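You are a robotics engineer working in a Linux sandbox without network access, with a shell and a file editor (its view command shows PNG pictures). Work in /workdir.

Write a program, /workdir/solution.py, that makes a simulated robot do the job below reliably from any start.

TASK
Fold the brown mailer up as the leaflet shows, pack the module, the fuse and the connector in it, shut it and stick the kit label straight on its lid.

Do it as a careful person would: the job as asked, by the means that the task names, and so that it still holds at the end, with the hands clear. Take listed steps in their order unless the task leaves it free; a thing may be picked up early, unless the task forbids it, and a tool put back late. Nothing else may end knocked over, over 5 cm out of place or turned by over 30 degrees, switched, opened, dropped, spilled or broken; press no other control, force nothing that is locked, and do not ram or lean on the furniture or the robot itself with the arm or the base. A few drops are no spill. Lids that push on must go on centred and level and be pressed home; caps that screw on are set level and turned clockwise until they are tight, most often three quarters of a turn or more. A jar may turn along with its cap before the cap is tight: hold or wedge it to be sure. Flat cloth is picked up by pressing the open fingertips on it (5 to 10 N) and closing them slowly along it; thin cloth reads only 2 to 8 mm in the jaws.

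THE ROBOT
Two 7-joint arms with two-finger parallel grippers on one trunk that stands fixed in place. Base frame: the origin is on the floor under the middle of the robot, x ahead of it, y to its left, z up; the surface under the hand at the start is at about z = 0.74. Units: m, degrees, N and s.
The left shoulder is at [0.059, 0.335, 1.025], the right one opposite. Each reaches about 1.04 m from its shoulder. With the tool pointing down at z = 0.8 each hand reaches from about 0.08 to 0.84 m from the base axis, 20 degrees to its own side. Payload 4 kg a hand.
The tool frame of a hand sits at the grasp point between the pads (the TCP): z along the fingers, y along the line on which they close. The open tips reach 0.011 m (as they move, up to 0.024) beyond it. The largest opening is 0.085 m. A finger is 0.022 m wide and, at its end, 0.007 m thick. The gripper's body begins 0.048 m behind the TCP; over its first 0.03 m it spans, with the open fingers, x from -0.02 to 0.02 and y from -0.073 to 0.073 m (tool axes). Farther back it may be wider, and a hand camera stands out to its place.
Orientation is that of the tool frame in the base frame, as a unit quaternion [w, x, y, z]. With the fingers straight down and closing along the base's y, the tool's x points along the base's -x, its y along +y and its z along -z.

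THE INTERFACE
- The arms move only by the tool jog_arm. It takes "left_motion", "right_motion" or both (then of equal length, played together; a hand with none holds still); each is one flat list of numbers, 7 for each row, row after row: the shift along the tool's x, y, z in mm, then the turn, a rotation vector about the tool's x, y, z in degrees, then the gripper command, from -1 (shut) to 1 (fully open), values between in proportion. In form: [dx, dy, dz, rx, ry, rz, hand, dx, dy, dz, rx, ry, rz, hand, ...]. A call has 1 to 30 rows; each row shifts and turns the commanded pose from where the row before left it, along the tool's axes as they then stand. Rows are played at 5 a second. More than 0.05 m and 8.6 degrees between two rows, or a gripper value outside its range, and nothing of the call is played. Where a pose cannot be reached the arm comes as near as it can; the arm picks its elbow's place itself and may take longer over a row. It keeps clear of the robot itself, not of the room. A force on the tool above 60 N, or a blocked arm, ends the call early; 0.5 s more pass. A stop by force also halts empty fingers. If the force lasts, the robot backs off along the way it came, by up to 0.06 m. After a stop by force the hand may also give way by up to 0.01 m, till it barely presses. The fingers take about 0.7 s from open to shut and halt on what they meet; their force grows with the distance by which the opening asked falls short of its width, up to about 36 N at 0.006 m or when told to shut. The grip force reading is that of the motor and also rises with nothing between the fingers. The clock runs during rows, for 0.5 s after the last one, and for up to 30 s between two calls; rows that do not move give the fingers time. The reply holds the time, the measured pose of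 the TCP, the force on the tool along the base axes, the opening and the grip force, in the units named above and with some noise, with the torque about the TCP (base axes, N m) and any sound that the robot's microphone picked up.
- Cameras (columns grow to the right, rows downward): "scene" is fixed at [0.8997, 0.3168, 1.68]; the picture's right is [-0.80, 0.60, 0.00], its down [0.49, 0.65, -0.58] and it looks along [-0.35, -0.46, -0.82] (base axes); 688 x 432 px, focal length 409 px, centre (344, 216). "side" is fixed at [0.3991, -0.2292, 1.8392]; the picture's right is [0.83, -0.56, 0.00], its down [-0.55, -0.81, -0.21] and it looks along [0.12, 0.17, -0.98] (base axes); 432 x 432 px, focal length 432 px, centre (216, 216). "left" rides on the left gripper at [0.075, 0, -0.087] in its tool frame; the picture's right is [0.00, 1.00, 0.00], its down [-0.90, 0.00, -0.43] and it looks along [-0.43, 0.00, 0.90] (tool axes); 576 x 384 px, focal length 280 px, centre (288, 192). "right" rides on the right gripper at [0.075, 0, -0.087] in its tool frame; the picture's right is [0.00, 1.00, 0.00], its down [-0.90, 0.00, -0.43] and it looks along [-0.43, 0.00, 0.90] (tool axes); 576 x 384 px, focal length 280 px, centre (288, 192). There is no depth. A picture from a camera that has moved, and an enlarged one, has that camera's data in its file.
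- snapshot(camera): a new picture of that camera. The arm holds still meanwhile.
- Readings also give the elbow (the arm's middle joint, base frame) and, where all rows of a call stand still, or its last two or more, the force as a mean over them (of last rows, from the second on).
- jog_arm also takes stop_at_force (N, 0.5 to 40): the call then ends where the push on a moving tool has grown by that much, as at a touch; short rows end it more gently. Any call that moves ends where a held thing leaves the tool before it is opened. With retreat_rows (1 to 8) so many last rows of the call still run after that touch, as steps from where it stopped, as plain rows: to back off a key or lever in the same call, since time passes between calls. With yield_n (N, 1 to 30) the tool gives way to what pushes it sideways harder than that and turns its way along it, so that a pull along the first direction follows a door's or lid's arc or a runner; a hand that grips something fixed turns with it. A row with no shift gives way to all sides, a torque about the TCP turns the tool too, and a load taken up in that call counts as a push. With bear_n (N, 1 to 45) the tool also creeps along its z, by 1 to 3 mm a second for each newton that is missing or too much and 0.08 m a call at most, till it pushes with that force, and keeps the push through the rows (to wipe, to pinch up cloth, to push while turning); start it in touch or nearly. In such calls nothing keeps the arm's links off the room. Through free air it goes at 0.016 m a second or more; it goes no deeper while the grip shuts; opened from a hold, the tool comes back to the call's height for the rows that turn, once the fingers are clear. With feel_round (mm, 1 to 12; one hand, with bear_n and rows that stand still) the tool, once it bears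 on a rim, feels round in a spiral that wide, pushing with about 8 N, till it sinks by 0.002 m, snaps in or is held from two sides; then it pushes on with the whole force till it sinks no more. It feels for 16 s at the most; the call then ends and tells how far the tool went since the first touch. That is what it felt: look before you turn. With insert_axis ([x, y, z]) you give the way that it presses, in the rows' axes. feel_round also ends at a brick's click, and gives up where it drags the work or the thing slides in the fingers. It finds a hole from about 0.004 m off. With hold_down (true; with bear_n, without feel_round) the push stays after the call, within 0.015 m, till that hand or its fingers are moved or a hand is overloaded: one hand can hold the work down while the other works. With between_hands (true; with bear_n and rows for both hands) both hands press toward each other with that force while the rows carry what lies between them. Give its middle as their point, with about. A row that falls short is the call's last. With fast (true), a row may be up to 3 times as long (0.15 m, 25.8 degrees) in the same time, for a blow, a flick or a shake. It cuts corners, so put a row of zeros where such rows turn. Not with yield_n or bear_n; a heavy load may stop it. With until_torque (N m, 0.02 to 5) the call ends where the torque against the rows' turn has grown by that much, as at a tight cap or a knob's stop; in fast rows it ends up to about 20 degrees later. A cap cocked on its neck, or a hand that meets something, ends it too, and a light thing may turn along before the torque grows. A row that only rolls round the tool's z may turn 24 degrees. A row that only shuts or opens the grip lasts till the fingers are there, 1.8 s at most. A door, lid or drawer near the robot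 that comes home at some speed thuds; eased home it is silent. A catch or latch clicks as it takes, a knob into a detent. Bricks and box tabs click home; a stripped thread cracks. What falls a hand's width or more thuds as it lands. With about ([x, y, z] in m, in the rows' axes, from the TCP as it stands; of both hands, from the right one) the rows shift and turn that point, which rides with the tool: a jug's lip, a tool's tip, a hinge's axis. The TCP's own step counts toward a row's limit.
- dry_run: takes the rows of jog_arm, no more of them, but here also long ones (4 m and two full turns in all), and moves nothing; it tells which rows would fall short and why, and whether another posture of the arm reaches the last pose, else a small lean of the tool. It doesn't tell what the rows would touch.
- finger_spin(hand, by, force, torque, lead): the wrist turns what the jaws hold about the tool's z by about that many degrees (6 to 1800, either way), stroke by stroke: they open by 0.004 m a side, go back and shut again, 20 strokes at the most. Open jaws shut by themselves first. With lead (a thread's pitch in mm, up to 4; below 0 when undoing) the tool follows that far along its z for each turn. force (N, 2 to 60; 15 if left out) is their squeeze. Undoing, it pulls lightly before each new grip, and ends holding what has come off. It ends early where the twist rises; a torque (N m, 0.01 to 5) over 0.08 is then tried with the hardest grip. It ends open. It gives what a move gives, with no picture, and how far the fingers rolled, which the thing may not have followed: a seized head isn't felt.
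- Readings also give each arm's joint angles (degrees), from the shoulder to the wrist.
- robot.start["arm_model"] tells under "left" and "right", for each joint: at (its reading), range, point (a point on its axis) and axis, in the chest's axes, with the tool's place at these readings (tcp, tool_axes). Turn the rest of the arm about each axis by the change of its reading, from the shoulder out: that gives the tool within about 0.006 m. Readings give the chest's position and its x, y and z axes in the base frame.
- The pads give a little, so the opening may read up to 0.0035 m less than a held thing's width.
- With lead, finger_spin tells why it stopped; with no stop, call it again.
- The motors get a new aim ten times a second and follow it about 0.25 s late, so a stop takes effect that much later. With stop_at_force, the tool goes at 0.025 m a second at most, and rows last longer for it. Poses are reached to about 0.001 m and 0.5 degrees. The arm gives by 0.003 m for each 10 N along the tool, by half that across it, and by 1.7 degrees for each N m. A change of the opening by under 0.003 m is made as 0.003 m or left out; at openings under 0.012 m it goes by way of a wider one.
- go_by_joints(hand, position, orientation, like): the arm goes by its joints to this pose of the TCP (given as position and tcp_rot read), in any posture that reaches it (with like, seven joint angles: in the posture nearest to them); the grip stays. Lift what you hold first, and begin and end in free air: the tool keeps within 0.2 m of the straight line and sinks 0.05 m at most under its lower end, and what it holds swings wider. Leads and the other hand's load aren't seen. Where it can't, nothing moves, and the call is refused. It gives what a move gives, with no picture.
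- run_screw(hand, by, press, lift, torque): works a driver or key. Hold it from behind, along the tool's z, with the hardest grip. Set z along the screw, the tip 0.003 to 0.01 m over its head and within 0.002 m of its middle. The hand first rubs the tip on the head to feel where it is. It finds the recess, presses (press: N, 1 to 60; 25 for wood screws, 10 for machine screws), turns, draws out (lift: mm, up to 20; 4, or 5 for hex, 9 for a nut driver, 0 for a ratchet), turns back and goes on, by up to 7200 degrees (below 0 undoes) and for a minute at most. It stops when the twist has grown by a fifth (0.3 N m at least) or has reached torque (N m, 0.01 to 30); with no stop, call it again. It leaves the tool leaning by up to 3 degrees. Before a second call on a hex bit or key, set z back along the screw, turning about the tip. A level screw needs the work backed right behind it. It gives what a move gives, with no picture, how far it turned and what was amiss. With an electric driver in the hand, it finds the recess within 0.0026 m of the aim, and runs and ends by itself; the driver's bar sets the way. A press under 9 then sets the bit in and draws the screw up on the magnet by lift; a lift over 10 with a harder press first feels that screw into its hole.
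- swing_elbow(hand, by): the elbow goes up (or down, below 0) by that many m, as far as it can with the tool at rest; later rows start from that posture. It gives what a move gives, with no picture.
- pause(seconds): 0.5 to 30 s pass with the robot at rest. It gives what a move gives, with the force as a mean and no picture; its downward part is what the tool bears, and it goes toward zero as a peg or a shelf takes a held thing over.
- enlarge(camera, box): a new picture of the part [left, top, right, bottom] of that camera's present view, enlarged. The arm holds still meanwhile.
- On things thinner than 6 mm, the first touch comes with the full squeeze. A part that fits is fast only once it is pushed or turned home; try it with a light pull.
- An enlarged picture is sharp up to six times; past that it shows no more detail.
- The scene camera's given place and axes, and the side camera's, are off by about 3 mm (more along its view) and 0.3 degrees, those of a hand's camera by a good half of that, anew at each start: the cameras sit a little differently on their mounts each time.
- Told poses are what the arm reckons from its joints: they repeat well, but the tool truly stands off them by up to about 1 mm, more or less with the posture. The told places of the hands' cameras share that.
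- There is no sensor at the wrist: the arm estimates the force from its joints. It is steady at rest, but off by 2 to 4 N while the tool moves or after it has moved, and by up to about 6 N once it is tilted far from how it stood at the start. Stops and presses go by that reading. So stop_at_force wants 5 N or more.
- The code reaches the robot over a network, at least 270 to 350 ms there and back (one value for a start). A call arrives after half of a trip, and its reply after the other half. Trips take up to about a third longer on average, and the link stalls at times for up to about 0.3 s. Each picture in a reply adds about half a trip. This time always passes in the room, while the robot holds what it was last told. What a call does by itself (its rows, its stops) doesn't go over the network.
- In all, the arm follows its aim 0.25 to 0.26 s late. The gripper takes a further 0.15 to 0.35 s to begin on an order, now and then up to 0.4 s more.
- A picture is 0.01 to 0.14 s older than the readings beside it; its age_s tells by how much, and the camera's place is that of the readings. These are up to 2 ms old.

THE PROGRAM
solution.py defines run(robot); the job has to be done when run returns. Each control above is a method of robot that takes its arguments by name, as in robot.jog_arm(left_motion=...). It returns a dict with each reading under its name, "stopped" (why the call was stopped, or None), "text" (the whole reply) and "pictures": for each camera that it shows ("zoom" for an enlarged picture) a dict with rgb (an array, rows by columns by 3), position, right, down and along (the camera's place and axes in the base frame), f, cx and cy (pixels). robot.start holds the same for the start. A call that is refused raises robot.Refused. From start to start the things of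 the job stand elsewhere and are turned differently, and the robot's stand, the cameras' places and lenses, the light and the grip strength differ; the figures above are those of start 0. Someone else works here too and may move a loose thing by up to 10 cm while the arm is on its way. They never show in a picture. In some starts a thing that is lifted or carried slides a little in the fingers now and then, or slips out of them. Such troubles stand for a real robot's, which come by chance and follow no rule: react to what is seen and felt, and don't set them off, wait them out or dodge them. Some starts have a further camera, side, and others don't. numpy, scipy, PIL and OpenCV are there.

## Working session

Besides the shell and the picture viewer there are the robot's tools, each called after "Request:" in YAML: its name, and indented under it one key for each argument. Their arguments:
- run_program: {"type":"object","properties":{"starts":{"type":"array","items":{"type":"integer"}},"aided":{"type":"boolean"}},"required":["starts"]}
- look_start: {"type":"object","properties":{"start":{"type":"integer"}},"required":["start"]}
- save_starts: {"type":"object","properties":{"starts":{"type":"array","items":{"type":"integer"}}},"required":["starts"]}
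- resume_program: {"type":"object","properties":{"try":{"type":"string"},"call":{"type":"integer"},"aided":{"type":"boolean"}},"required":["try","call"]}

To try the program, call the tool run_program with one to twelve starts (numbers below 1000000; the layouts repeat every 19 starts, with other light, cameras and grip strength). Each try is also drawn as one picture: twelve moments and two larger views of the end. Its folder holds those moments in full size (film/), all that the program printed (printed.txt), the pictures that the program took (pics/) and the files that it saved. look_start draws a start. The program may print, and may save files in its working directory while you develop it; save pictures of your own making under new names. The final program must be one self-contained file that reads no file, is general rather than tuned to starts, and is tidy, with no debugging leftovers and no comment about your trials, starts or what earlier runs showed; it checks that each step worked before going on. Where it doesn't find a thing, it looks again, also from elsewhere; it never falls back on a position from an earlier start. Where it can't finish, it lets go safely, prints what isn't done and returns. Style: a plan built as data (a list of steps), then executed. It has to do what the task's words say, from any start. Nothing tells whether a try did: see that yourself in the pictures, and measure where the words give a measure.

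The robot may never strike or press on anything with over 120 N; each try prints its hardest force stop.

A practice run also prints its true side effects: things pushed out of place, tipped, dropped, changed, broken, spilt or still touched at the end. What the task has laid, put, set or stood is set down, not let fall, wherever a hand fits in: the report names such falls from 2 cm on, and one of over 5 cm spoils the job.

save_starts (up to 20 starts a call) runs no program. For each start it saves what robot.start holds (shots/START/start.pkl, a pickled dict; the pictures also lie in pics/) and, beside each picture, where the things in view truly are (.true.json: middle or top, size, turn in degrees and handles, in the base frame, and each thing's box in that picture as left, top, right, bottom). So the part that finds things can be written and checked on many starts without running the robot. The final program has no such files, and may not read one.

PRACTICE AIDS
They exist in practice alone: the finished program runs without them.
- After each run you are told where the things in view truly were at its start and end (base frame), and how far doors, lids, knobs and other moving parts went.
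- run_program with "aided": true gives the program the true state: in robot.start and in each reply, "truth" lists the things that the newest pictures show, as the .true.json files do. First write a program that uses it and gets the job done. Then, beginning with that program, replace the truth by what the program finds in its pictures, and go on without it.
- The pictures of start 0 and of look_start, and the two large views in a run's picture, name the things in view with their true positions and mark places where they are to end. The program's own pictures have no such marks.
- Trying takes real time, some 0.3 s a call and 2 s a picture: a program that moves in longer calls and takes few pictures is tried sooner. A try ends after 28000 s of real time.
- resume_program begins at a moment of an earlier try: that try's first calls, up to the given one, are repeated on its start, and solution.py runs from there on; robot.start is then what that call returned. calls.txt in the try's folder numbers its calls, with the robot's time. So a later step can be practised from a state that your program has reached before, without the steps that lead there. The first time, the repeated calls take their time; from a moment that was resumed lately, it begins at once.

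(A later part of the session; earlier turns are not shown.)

```bash
cd /workdir && ls && wc -l src/* && cat build.sh && cat tmp/l.sh && cat src/10_base.py src/15_blank.py
```

```text
build.sh
data
dev
exp
pics
runs
shots
solution.py
src
src_075
start0
tmp
  134 src/10_base.py
   64 src/15_blank.py
  189 src/20_arms.py
  280 src/30_sight.py
  127 src/40_room.py
  167 src/50_poses.py
  400 src/60_job.py
  282 src/70_pack.py
   25 src/80_plan.py
   22 src/90_run.py
   92 src/95_dev.py
 1782 total
#!/bin/bash
# usage: build.sh LAST TRIES [RESUME [EXPFILE]]
cd /workdir; cat src/[1-8]*.py src/95_dev.py $4 > solution.py; echo "LAST=$1; TRIES=$2; RESUME='$3'" >> solution.py; python3 -c "
import ast;ast.parse(open('solution.py').read())"; python3 -m pyflakes solution.py 2>/dev/null | grep -v 'imported but\|multiple imports'
#!/bin/bash
# l.sh RUN FROM TO : log lines of steps FROM..TO without swing noise
awk -v a=$2 -v b=$3 '/^==/{on=($2>=a&&$2<=b)} on' /workdir/runs/$1/log.txt | grep -v ' swing \|row 1 elbows' | sed 's/(1 is at the shoulder)//; s/the commanded pose is now the measured one//; s/ [a-z+-]*[0-9-]*\/?//g' | cut -c1-${4:-210}
"""Fold the mailer, pack the three parts, shut the lid and stick the kit label on it.

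Lengths are in mm, angles in degrees. The mailer's frame has its origin under the middle
of its floor, x along its length, y from the front wall to the back wall, and z up.
"""
import re
from collections import namedtuple
from contextlib import suppress

import cv2
import numpy as np
from scipy import ndimage
from scipy.optimize import minimize
from scipy.spatial import KDTree
from scipy.spatial.transform import Rotation

X, Y, Z = np.eye(3)
HANDS = ("left", "right")
OTHER = {"left": "right", "right": "left"}
OUTWARD = {"left": 1, "right": -1}  # the sign of the base's y on each hand's side
OPEN = 85.0                         # the largest opening
HIGH = 290.0                        # travel height of the grasp point over the table


class Trouble(Exception):
    """A step went wrong, and may be tried again."""


# ---------------------------------------------------------------- geometry

def sin(angle):
    return np.sin(np.radians(angle))


def cos(angle):
    return np.cos(np.radians(angle))


def wrap(angle, period=360):
    return (angle + period / 2) % period - period / 2


def norm(v):
    return np.linalg.norm(v, axis=-1)


def unit(v):
    return v / norm(v)[..., None]


def heading(v):
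    return np.degrees(np.arctan2(v[..., 1], v[..., 0]))


def rotation(vector):
    return cv2.Rodrigues(np.radians(vector))[0]


def steps(start, end, size):
    """Values from after start up to end, at most size apart."""
    count = max(1, int(np.ceil(np.abs(np.subtract(end, start)).max() / size)))
    return np.linspace(start, end, count + 1)[1:]


def through(keys, size):
    """Values from the first key through all others, at most size apart."""
    keys = np.array(keys, float)
    return [keys[0]] + [k for a, b in zip(keys, keys[1:]) for k in steps(a, b, size)]


def lean(towards, angle, camera):
    """Tool axes with the wrist leaning from upright one way, and the camera on a given side."""
    z = -towards * sin(angle) - Z * cos(angle)
    x = unit(camera - z * (camera @ z))
    return np.c_[x, np.cross(z, x), z]


def upright(axes):
    """The nearest tool axes that point straight down."""
    axis = np.cross(axes[:, 2], -Z)
    angle = np.degrees(np.arctan2(norm(axis), -axes[2, 2]))
    return rotation(axis / (norm(axis) + 1e-9) * angle) @ axes


def tip_reach(gap):
    """How far the fingertips stand beyond the grasp point at this opening."""
    return np.sqrt(57.15 ** 2 - (gap / 2 - 4.9) ** 2) - 32.84


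class Pose(namedtuple("Pose", "at axes gap rows", defaults=[1])):
    """A place and turn of the grasp point, an opening, and the fewest rows to get there."""

    def shift(self, by):
        return self._replace(at=self.at + by)

    def back(self, distance):
        return self.shift(-distance * self.axes[:, 2])

    def grip(self, gap):
        return self._replace(gap=gap)

    def slow(self, rows):
        return self._replace(rows=rows)


class Frame:
    """A level frame in which the fingertips' places are given; side -1 mirrors its x."""

    def __init__(self, origin, yaw, side=1):
        self.origin, self.yaw, self.side = np.array(origin, float), float(yaw), side
        self.axes = rotation(Z * self.yaw) * [side, 1, 1]

    def to_base(self, points):
        return self.origin + np.asarray(points, float) @ self.axes.T

    def from_base(self, points):
        return (np.asarray(points, float) - self.origin) @ self.axes

    def shifted(self, by):
        return Frame(self.to_base(by), self.yaw, self.side)

    def tip(self, point, axes, gap=0.0, finger=None):
        """The pose with the point between the tips, or at the pad edge on the finger's side."""
        across = 0 if finger is None else np.sign(axes[:, 1] @ finger)
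        offset = axes @ [0, across * gap / 2, tip_reach(gap)]
        return Pose(self.to_base(point - offset), self.axes @ axes * [1, self.side, 1], gap)

    def touch(self, point, push, axes):
        """The pose in which the shut fingertips touch a face at the point, pushing one way."""
        x, y, z = push @ axes
        depth = 7 * abs(x) + 6.3 * abs(y) + 4 * np.hypot(x, z)
        return self.tip(point - push * depth + 4 * axes[:, 2], axes)


# ---------------------------------------------------------------- the mailer's shape

CARD = 3.0  # its thickness
Panel = namedtuple("Panel", "parent outward hinge outline")
EAR = np.array([(87.4, 59.3), (135, 59.3), (139, 62.5), (139, 96), (114, 110), (87.4, 111.5)])
PANELS = {  # the half of the flat blank with x over 0, in convex pieces
    "floor": Panel(None, X, 0, [(0, -56.5), (90.8, -56.5), (90.8, 56.5), (0, 56.5)]),
    "front": Panel("floor", -Y, 56.5, [(0, -56.5), (87.4, -56.5), (87.4, -113.6), (12, -113.6),
                                       (0, -101)]),
    "back": Panel("floor", Y, 56.5, [(0, 56.5), (87.4, 56.5), (87.4, 114.5), (0, 114.5)]),
    "lid": Panel("back", Y, 114.5, [(0, 114.5), (79.7, 114.5), (79.7, 224.2), (0, 224.2)]),
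    "flap": Panel("lid", Y, 224.2, [(0, 224.2), (74.7, 224.2), (74.7, 252), (72.5, 262),
                                    (68, 268), (62, 272.5), (52, 274.3), (0, 274.3)]),
    "front ear": Panel("front", X, 87.4, EAR * [1, -1]),
    "back ear": Panel("back", X, 87.4, EAR),
    "wing": Panel("lid", X, 79.7, [(79.7, 116.5), (87, 118), (97, 123.5), (106, 132), (116, 144),
                                   (127.5, 163), (127.5, 200), (79.7, 216)]),
    "outer": Panel("floor", X, 90.8, [(90.8, -57.2), (148.9, -57.2), (148.9, 57.2), (90.8, 57.2)]),
    "strip": Panel("outer", X, 148.9, [(148.9, -53.7), (155.7, -53.4), (155.7, 53.4),
                                       (148.9, 53.7)]),
    "inner": Panel("strip", X, 155.7, [(155.7, -53.4), (210.5, -50.5), (212, -30), (212, 30),
                                       (210.5, 50.5), (155.7, 53.4)]),
}
SPINE = ("front", "back", "lid", "flap")  # the panels that both halves share


def crease(name, side):
    return name if name in SPINE else (name, side)


def folded(name, angles):
    """The turn and the shift that take a panel from the flat blank to its folded place."""
    parent, outward, hinge, _ = PANELS[name]
    if parent is None:
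        return np.eye(3), np.zeros(3)
    turn, shift = folded(parent, angles)
    own = rotation(np.array([outward[1], -outward[0], 0]) * angles.get(name, 0))
    pivot = outward * hinge + Z * CARD / 2
    return turn @ own, turn @ (pivot - own @ pivot) + shift


def on_panel(name, angles, out, across=0.0):
    """A point in a panel's middle plane, the way out from its crease, and its inner normal."""
    _, outward, hinge, _ = PANELS[name]
    turn, shift = folded(name, angles)
    flat = outward * (hinge + out) + across * (X + Y - abs(outward)) + Z * CARD / 2
    return turn @ flat + shift, turn @ outward, turn @ Z


def slab(outline, thickness):
    return np.array([(x, y, z) for x, y in outline for z in (0, thickness)])


def pieces(creases):
    """The corners of each piece of card in the mailer's frame, for given crease angles."""
    found = []
    for side in (1, -1):
        angles = {name: creases.get(crease(name, side), 0) for name in PANELS}
        for name, panel in PANELS.items():
            turn, shift = folded(name, angles)
            found.append((slab(panel.outline, CARD) @ turn.T + shift) * [side, 1, 1])
    return found
```

```bash
cd /workdir && cat src/20_arms.py
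```

```text
# ---------------------------------------------------------------- the arms

class Arms:
    """Moves both hands, and keeps track of the poses that they were told."""

    def __init__(self, robot):
        self.robot = robot
        self.readings = robot.start
        self.table = 740.0
        self.clicks = 0
        self.aim = {hand: self.measured(hand) for hand in HANDS}
        chest = np.array(robot.start["chest axes"]), np.array(robot.start["chest position"])
        self.shoulder = {}
        for hand in HANDS:
            model = robot.start["arm_model"][hand]
            joints = 1000 * (np.array(model["point"][1::2] + [model["tcp"]]) @ chest[0] + chest[1])
            self.shoulder[hand] = joints[0]
            self.links = norm(np.diff(joints, axis=0))

    def call(self, control, **arguments):
        try:
            self.readings = getattr(self.robot, control)(**arguments)
        except self.robot.Refused as refusal:
            raise Trouble(str(refusal)) from refusal
        self.clicks += str(self.readings.get("heard")).count("click")

    def read(self, hand, name):
        return np.array(self.readings[f"{hand}_{name}"], float)

    def gap(self, hand):
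        return 1000 * float(self.read(hand, "finger_gap"))

    def measured(self, hand):
        axes = Rotation.from_quat(np.roll(self.read(hand, "tcp_rot"), -1)).as_matrix()
        return Pose(1000 * self.read(hand, "position"), axes, min(self.gap(hand), OPEN))

    def lag(self, hand):
        """How far the hand stands from its aim: the arm gives in proportion to its load."""
        return self.measured(hand).at - self.aim[hand].at

    def trim(self, hand):
        """In free air, count the hand's sag out of the moves to come."""
        self.aim[hand] = self.measured(hand).grip(self.aim[hand].gap)

    def wait(self, seconds):
        self.call("pause", seconds=seconds)

    def split(self, hand, path, stride):
        rows, last = [], self.aim[hand]
        for pose in path:
            turn = Rotation.from_matrix(last.axes.T @ pose.axes).as_rotvec(degrees=True)
            count = int(np.ceil(max(pose.rows, norm(pose.at - last.at) / stride, norm(turn) / 8.2)))
            rows += [Pose(last.at + (pose.at - last.at) * k, last.axes @ rotation(turn * k), pose.gap)
                     for k in np.arange(1, count + 1) / count]
            last = pose
        return rows

    def encode(self, hand, rows):
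        numbers = []
        for last, pose in zip([self.aim[hand]] + rows, rows):
            turn = Rotation.from_matrix(last.axes.T @ pose.axes).as_rotvec(degrees=True)
            grip = np.clip(2 * pose.gap / OPEN - 1, -1, 1)
            numbers += [*((pose.at - last.at) @ last.axes), *turn, grip]
        return [float(n) for n in numbers]

    def move(self, paths, stride=30):
        """Play a list of poses for one hand or both. A hand with none keeps its push."""
        shortfalls = 0
        while any(paths.values()):
            rows = {hand: self.split(hand, path, stride) for hand, path in paths.items() if path}
            count = min(30, max(map(len, rows.values())))
            batch = {hand: (r + r[-1:] * count)[:count] for hand, r in rows.items()}
            self.call("jog_arm", **{f"{hand}_motion": self.encode(hand, r) for hand, r in batch.items()})
            stop = self.readings["stopped"]
            short = {hand: text for hand in rows for key, text in self.readings.items()
                     if key.startswith(hand) and "out of reach" in key}
            ended = re.findall(r"row (\d+)", " ".join([stop or "", *short.values()]))
            played = min(map(int, ended), default=count)
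            self.aim.update({hand: r[played - 1] for hand, r in batch.items()})
            paths = {hand: r[played:] for hand, r in rows.items()}
            for hand in HANDS if stop else short:
                if stop:
                    paths[hand] = [self.aim[hand]] + paths.get(hand, [])
                self.trim(hand)
            if stop and "left the tool" not in stop:  # the steps check their own holds
                raise Trouble(stop)
            for hand in short:
                shortfalls += 1
                if shortfalls > 5:
                    raise Trouble(f"the {hand} hand can't reach its pose")
                self.lift_elbow(hand, 5, 30)

    def swing(self, hand, wrist):
        """The ways up and outward in which the elbow can stand off the line to this wrist."""
        along = unit(wrist - self.shoulder[hand])
        top = unit(Z - along * along[..., 2:])
        return along, top, np.cross(top, along) * OUTWARD[hand]

    def lift_elbow(self, hand, inward, outward):
        """Bring up an elbow that has wandered, so that it stays clear of trunk and other arm."""
        _, top, side = self.swing(hand, self.aim[hand].back(self.links[2]).at)
        elbow = 1000 * self.read(hand, "elbow") - self.shoulder[hand]
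        if not -inward < heading(np.array([elbow @ top, elbow @ side])) < outward:
            self.call("swing_elbow", hand=hand, by=0.3)

    def go(self, hand, *path):
        self.move({hand: list(path)})

    def settle(self, hand, pose, rounds=2, limit=14):
        """Aim past the arm's give, until the hand truly stands at the pose."""
        for _ in range(rounds):
            extra = -self.lag(hand)
            self.go(hand, pose.shift(extra * min(1, limit / (norm(extra) + 1e-6))).slow(3))

    def press(self, hand, force):
        """Bring the downward push of a hand that already bears on something to this force."""
        bearing, give = self.read(hand, "force")[2], self.lag(hand)[2]
        if bearing < 5:
            raise Trouble(f"the {hand} hand found nothing to bear on")
        deeper = np.clip(give * (force / bearing - 1), -10, 16)
        self.go(hand, self.aim[hand].shift(-Z * deeper).slow(4))

    def above(self, hand, pose, height=HIGH):
        """Upright over a pose's wrist, drawn in towards the shoulder as the reach demands."""
        at, axes = np.r_[pose.back(150).at[:2], self.table + height], upright(pose.axes)
        way = np.linspace(at, np.r_[self.shoulder[hand][:2], at[2]], 80)[:30]
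        return Pose(way[np.argmax(self.slack(hand, way, axes) > 5)], axes, pose.gap)

    def roll(self, hand, pose):
        """About how far the last joint stands from the middle of its range at this pose."""
        return wrap(heading(upright(pose.axes)[:, 0]) - heading(pose.at - self.shoulder[hand]))

    def route(self, hand, goal):
        """Straight up to the goal's height, then across, turning the way that the wrist can."""
        aim = self.aim[hand]
        start = self.above(hand, aim, max(goal.at[2], aim.at[2]) - self.table)
        wrist = aim.back(self.links[2]).at
        forearm = heading(wrist - 1000 * self.read(hand, "elbow"))
        yaw = heading(start.axes[:, 0])
        turn = (self.roll(hand, goal) + heading(goal.at - self.shoulder[hand])
                - wrap(yaw - forearm) - forearm)
        count = int(max(abs(turn) / 8, norm(goal.at - start.at) / 45)) + 1
        tilt = Rotation.from_matrix(upright(goal.axes).T @ goal.axes).as_rotvec(degrees=True)
        return [start] + [Pose(start.at + (goal.at - start.at) * k,
                               rotation(Z * turn * k) @ start.axes @ rotation(tilt * k), goal.gap)
                          for k in np.arange(1, count + 1) / count]

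    def travel(self, goals):
        self.move({hand: self.route(hand, goal) for hand, goal in goals.items()}, 45)
        for hand in goals:
            self.lift_elbow(hand, 15, 40)

    def approach(self, hand, *path):
        """Travel to over the first pose, then follow the poses through free air."""
        self.travel({hand: self.above(hand, path[0])})
        self.go(hand, *path, path[-1])
        self.lift_elbow(hand, 15, 180)
        self.trim(hand)

    def withdraw(self, hand, distance, gap=None):
        """Ease off what the hand bears on, open it if asked, and back out along its fingers."""
        eased = self.measured(hand).shift(Z).grip(self.aim[hand].gap)
        loose = eased.grip(eased.gap if gap is None else gap)
        self.go(hand, eased.slow(3), loose.slow(5), loose.back(distance))

    def viewpoint(self, hand, target, camera=X, distance=HIGH):
        """A pose that points at the target, as upright as the arm's reach allows."""
        home = unit((self.shoulder[hand] - target) * [1, 1, 0])
        poses = [Pose(target, lean(home, angle, camera), OPEN).back(distance / cos(angle))
                 for angle in sorted(range(-25, 41, 5), key=abs)]
        return max(poses, key=lambda pose: min(12, self.slack(hand, pose.at, pose.axes)))

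    def resting(self, hand):
        at = np.array([380, 380 * OUTWARD[hand], self.table + HIGH])
        return Pose(at, lean(X, 0, X), self.aim[hand].gap)

    def slack(self, hand, at, axes):
        """Degrees that the elbow and the wrist have to spare, for any number of places."""
        upper, fore, tool = self.links
        wrist = at - tool * axes[:, 2]
        span, (along, top, outward) = norm(wrist - self.shoulder[hand]), self.swing(hand, wrist)
        bend = np.degrees(np.arccos(np.clip((span ** 2 - upper ** 2 - fore ** 2)
                                            / (2 * upper * fore), -1, 1)))
        ahead = np.clip((span ** 2 + fore ** 2 - upper ** 2) / (2 * span * fore), -1, 1)[..., None]
        forearms = [along * ahead - (top * cos(a) + outward * sin(a)) * np.sqrt(1 - ahead ** 2)
                    for a in range(-30, 61, 15)]
        kink = np.degrees(np.arccos(np.clip((forearms @ axes[:, 2]).max(0), -1, 1)))
        return np.minimum.reduce([145 - bend, bend - 12, 117 - kink])
```

```bash
cd /workdir && cat src/40_room.py src/50_poses.py
```

```text
# ---------------------------------------------------------------- room on the table

LEVEL = 20   # the step between the heights at which the room is mapped
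STAND = 165  # the robot's stand is as high as the table, up to this x


def hull(pose):
    """Points on the outside of a hand at this pose."""
    tip, half = tip_reach(pose.gap), pose.gap / 2
    slices = [(-11, 11, half + 8, tip), (-13, 13, half + 31, tip - 49),
              (-20, 20, 61 + half / 3, -70), (-53, 100, 22, -88), (-46, 78, 47, -145),
              (-50, 50, 50, -230), (-55, 55, 55, -310)]
    points = [(x, y, z) for low, high, wide, z in slices
              for x in (low, high) for y in (-wide, wide)]
    return pose.at + np.array(points) @ pose.axes.T


def skin(creases):
    """Points all over the mailer's edges, in its own frame."""
    edges = [np.linspace(piece[::2], np.roll(piece[::2], 1, 0), 3) for piece in pieces(creases)]
    points = np.vstack([edge.reshape(-1, 3) for edge in edges])
    return points[np.unique(np.round(points / 15), axis=0, return_index=True)[1]]


def taken_up(creases, stances):
    """Points all over the mailer and the hands in these stances, in the mailer's frame."""
    return np.vstack([skin(creases)] + [hull(pose) for _, pose in stances])


class Room:
    """A map of what stands on the table, apart from the mailer and the parts."""

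    def __init__(self, arms, sight, views, label):
        self.arms, self.sight = arms, sight
        self.points = points = level_grid(arms.table)
        free = sum(view.sample(sight.ground(view), points, sight.state) for view in views) > 0.5
        free |= points[..., 0] < sight.edge + 15
        for part in sight.parts.values():
            free |= (abs(part.from_base(points)[..., :2]) < [60, 45]).all(-1)
        x, y, _ = np.moveaxis(label.from_base(points), -1, 0)
        feeder = (abs(x) < 62) & (y > -37) & (y < 110)
        free |= ndimage.binary_dilation(feeder, iterations=6)
        # A thing is taken to be the taller, the farther in from the bare table it lies.
        height = np.minimum(2.8 * CELL * ndimage.distance_transform_edt(opened(~free, 3)), 280)
        height[feeder] = FEEDER + 4
        height[points[..., 0] < STAND] = 1
        self.distance = np.array([CELL * (ndimage.distance_transform_edt(height <= z)
                                          - ndimage.distance_transform_edt(height > z))
                                  for z in range(0, 280, LEVEL)] + [np.full(height.shape, 999)])

    def clearance(self, points):
        """The level distance from each point to the nearest thing that is as high."""
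        cells = np.round((points[..., :2] - CORNER) / CELL).astype(int)
        level = ((points[..., 2] - self.arms.table) // LEVEL).astype(int)
        index = np.ravel_multi_index((level, cells[..., 0], cells[..., 1]), self.distance.shape,
                                     mode="clip")
        return self.distance.take(index)

    def crowds(self, points, place, reach=58):
        """Whether any low one of the points comes within reach of a part at this place."""
        near = norm(points[..., :2] - place[..., :2]) < reach
        return (near & (points[..., 2] < self.arms.table + 32)).any(-1)

    def hindrance(self, centres, yaw, shape, stances):
        """How bad each place is for the mailer at this turn, with hands in these stances."""
        turn = rotation(Z * yaw)
        points = centres[..., None, :] + shape @ turn.T
        cost = (np.maximum(0, 28 - self.clearance(points).min(-1)) / 4) ** 2
        floor = centres[..., 0] - 91 * abs(cos(yaw)) - 57 * abs(sin(yaw))
        cost += (np.maximum(0, self.sight.edge + 45 - floor) / 10) ** 2
        lying = (shape @ turn.T)[shape[:, 2] < 10, 0].min()
        cost += np.maximum(0, self.sight.edge - centres[..., 0] - lying) / 40
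        for hand, pose in stances:
            slack = self.arms.slack(hand, centres + turn @ pose.at, turn @ pose.axes)
            cost += (np.maximum(0, 14 - slack) / 4) ** 2
        low = points[..., shape[:, 2] < 32, :]
        cost += 0.5 * sum(self.crowds(low, part.origin) for part in self.sight.parts.values())
        return cost + (centres[..., 1] / 120) ** 2

    def plan_slide(self, start, turn, creases, grips, stances):
        """The cheapest way to slide the mailer through a turn to a place fit for the stances.

        Gives its cost, the mailer's frames on the way, and all the points that it takes up.
        """
        offsets = np.meshgrid(np.arange(-240, 241, 10), np.arange(-300, 301, 10), [0], indexing="ij")
        centres = start.origin + np.concatenate(offsets, -1)
        moving, working = taken_up(creases, grips), taken_up(creases, stances)
        yaws = through([start.yaw, start.yaw + turn], 3)
        costs = [0.1 * self.hindrance(centres, yaw, moving, grips) for yaw in yaws]
        stages = [0] * 12 + list(range(len(yaws))) + [len(yaws) - 1] * 20
        moves = [(i, j) for i in (0, -1, 1) for j in (0, -1, 1)]
        total, choices = np.where(norm(centres - start.origin) < 1, 0, np.inf), []
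        for stage in stages:
            options = np.array([ndimage.shift(np.minimum(total, 1e9), move, order=0, cval=1e9)
                                + 0.04 * np.hypot(*move) for move in moves])
            choices.append(options.argmin(0))
            total = options.min(0) + costs[stage] * (1 if 0 < stage < len(yaws) - 1 else 0.2)
        total += self.hindrance(centres, yaws[-1], working, stances)
        cell, way = np.unravel_index(total.argmin(), total.shape), []
        for stage, choice in zip(stages[::-1], choices[::-1]):
            way.insert(0, [*centres[cell], yaws[stage]])
            cell = tuple(np.subtract(cell, moves[choice[cell]]))
        way = np.array([[*start.origin, start.yaw]] + way)
        way = way[np.r_[True, norm(np.diff(way, axis=0)) > 0]]
        way = ndimage.uniform_filter1d(np.pad(way, ((1, 1), (0, 0)), "edge"), 3, 0, mode="nearest")
        frames = [Frame(place[:3], place[3]) for place in way]
        taken = [frame.to_base(moving) for frame in frames] + [frames[-1].to_base(working)]
        return total.min(), frames, np.vstack(taken)

    def parking(self, name, taken, hand):
        """The nearest bare place for a part that is out of the way and within reach."""
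        places, parts = self.points[::2, ::2].reshape(-1, 3), self.sight.parts
        low = taken[taken[:, 2] < self.arms.table + 32]
        away, _ = KDTree(low[:, :2]).query(places[:, :2])
        for other in set(parts) - {name}:
            away = np.minimum(away, norm(places - parts[other].origin) - 25)
        space = np.minimum.reduce([away - 75, self.clearance(places + Z) - 55,
                                   self.clearance(places + Z * 120) - 120,
                                   places[:, 0] - self.sight.edge - 55])
        slack = np.minimum(*(self.arms.slack(hand, places + Z * z, lean(X, 0, X)) for z in (30, HIGH)))
        cost = (norm(places - parts[name].origin) + 30 * np.maximum(0, -space)
                + 50 * np.maximum(0, 10 - slack))
        if space[cost.argmin()] < -15:
            raise Trouble(f"there is no room to put the {name} aside")
        return places[cost.argmin()]


# ---------------------------------------------------------------- the hands' poses on the mailer

OWN = Frame([0, 0, 0], 0)  # gives poses in the mailer's own frame
BACK, FRONT, SIDE = ("back", "lid", "flap"), ("front",), ("outer", "strip", "inner")
LENGTH = {"front": 57.1, "flap": 50.1, "inner": 54.8}
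GRASP = 6  # how far over its bottom the fingertips take a part


def carried(pose, frame):
    """A pose of the mailer's own frame, with the mailer at this frame."""
    return Pose(frame.to_base(pose.at), frame.axes @ pose.axes, pose.gap)


def in_notch(frame, corner, camera, play=1.0):
    """Shut fingers bearing on the table, between an ear and a side wall."""
    place = np.r_[np.multiply(corner, [145.3 + play, 68.5 + play]), -3]
    return frame.tip(place, lean(X, 0, camera * Y))


def on_floor(frame, x, y, towards, tilt, camera):
    """Shut fingers that hold the floor down."""
    return frame.touch(np.array([x, y, CARD]), -Z, lean(towards, tilt, camera))


def on_front(frame, wall=90, gap=0.0):
    """Fingers astride the front wall, near the end opposite the frame's x."""
    point, _, _ = on_panel("front", {"front": wall}, 24, -55)
    return frame.tip(point, lean(-Y, 90 - wall, -X), gap)


def behind(frame, name, angles, out, across, axes, off=0.0):
    """Shut fingertips against the outer face of a panel."""
    point, _, normal = on_panel(name, angles, out, across)
    return frame.touch(point - normal * (CARD / 2 + off), normal, axes)


class Fork:
    """An open hand that works the free edge of a row of panels with its outer finger."""

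    def __init__(self, frame, names, across):
        self.frame, self.names, self.across = frame, names, across
        self.outward = PANELS[names[0]].outward
        self.camera, self.gap = (-Y, 40) if names == SIDE else (-X, 50)

    def edge(self, angles):
        name = self.names[-1]
        point, _, normal = on_panel(name, dict(zip(self.names, angles)), LENGTH[name], self.across)
        return point - normal * CARD / 2

    def at(self, point, tilt):
        return self.frame.tip(point, lean(self.outward, tilt, self.camera), self.gap, self.outward)

    def beside(self, off, height, tilt):
        """Off the edge of the flat panels."""
        return self.at(self.edge([]) + self.outward * off + Z * height, tilt)

    def rubbing(self, angles, push):
        """Pushing on the edge itself, which then rises with the pad."""
        slope = sum(angles)
        inward = self.outward * cos(slope) * push + Z * (1 + 0.4 * max(push, 0) * sin(slope))
        return self.at(self.edge(angles) - inward, 7)

    def under(self, *key):
        """Reaching under the edge; the key holds the creases' angles, a depth and a tilt."""
        *angles, depth, tilt = key
        slope = max(sum(angles), 90 - tilt)
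        point = self.edge(angles) - depth * (self.outward * cos(slope) + Z * sin(slope))
        return self.at(np.maximum(point, [-np.inf, -np.inf, 4.5]), tilt)

    def sweep(self, *keys):
        return [self.under(*key) for key in through(keys, 4)]


def astride(frame, outer, strip, inner, out, tilt, gap=None, off=0.0):
    """One finger on the inner wall's outer face, the other just outside the outer wall."""
    point, _, normal = on_panel("inner", dict(zip(SIDE, (outer, strip, inner))), out, -6)
    point = point - normal * (CARD / 2 + off)
    return frame.tip(point, lean(X, tilt, -Y), gap or (92.8 - point[0]) / cos(tilt), -X)


def on_flap(frame, angles, out, slant, gap=0.0):
    """Fingers astride the flap, reaching down it at a slant as far as out from its crease."""
    point, along, _ = on_panel("flap", angles, out, 25 - slant / 2)
    return frame.tip(point, lean(along * cos(slant) + X * sin(slant), 90, X), gap)


def outside(name, lid, flap, out):
    """A point on the outer face of the lid or the flap, with the back wall upright."""
    point, _, normal = on_panel(name, {"back": 90, "lid": lid, "flap": flap}, out)
    return point - normal * CARD / 2, normal


def hooking(frame, lid, flap, out, tilt, off=0.0):
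    """The front finger of an open hand on the flap, drawing the lid over by it."""
    point, normal = outside("flap", lid, flap, out)
    thickness = 6.3 * max(0, -normal @ (Y * cos(tilt) + Z * sin(tilt)))
    return frame.tip(point - normal * (off + thickness), lean(-Y, tilt, X), 50, -Y)


def spanning(frame, lid, flap, out, short):
    """One finger on the flap and one on the lid, which sets the angle between the two."""
    front, _ = outside("flap", lid, flap, out)
    span = outside("lid", lid, flap, 109.7 - short)[0] - front
    return frame.tip(front, lean(-Y, heading(span[1:]), X), norm(span), -Y)


def on_lid(frame, lid, tilt, gap):
    """The rear finger of an open hand on the lid."""
    return frame.tip(outside("lid", lid, 0, 76.7)[0], lean(-Y, tilt, X), gap, Y)


def flat_hands(side):
    """The hand at the lid's end and the one at the front's, with the blank laid sideways."""
    return ("right", "left")[::side]


def side_hand(side):
    """The hand at this end of the mailer, once the lid is towards the robot."""
    return "left" if side > 0 else "right"


def wall_stances(side):
    """The poses that take up most room and reach in raising the back and the front wall."""
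    frame, (lid_hand, front_hand) = Frame([0, 0, 0], 0, side), flat_hands(side)
    return [(front_hand, on_floor(frame, 0, -32, -Y, 50, -X)),
            (lid_hand, Fork(frame, BACK, 0).beside(8, 4.5, 38)),
            (lid_hand, Fork(frame, BACK, 0).under(8, 20, 2, 22, 45)),
            (lid_hand, on_floor(frame, 60, 13, X, 20, -Y)),
            (front_hand, Fork(frame, FRONT, -28).beside(8, 4.5, 38)),
            (lid_hand, on_front(frame).shift(Z * 30))]


def tray_stances():
    """The poses that take up most room and reach in all the work after that."""
    stances = [("left", spanning(OWN, 72, 109, 26, 33)), ("left", spanning(OWN, 56, 114, 33, 36)),
               ("left", on_flap(OWN, {"back": 89, "lid": -15, "flap": 72}, 14, 35)),
               ("right", OWN.tip(np.array([-60, 25, 70]), lean(-X, 65, -Y), 14))]
    for side in (1, -1):
        frame = Frame([0, 0, 0], 0, side)
        stances += [(side_hand(side), pose) for pose in (
            Fork(frame, SIDE, -6).beside(12, 5, 45), frame.tip(Z * 260, lean(X, 0, -Y)),
            frame.tip(np.array([150, -88, 30]), lean(X, 45, -Y)))]
    return stances


def on_part(part, tilt, gap=0.0):
    """Fingers round a part's long sides, leaning along it."""
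    return part.tip(Z * (GRASP + 11 * abs(sin(tilt))), lean(X, tilt, X), gap)


def at_corner(label, swing, tilt, gap=0.0, back=0.0, finger=None):
    """Nearly level fingers at a free corner of the label, or drawn back from it."""
    way = rotation(Z * swing) @ X
    axes = lean(way, tilt, np.cross(Z, way))
    return label.tip(GRIP + way * back, axes, gap, finger)


def dabbing(label, x, y):
    """Shut fingertips on the label."""
    return label.touch(np.array([x, y, 0]), -Z, lean(-X, 20, -X))


def nudged(label, x, y, yaw):
    """The label's frame, shifted and turned at its GRIP."""
    grip = label.to_base(GRIP + [x, y, 0])
    return Frame(grip, label.yaw + label.side * yaw, label.side).shifted(-GRIP)
```

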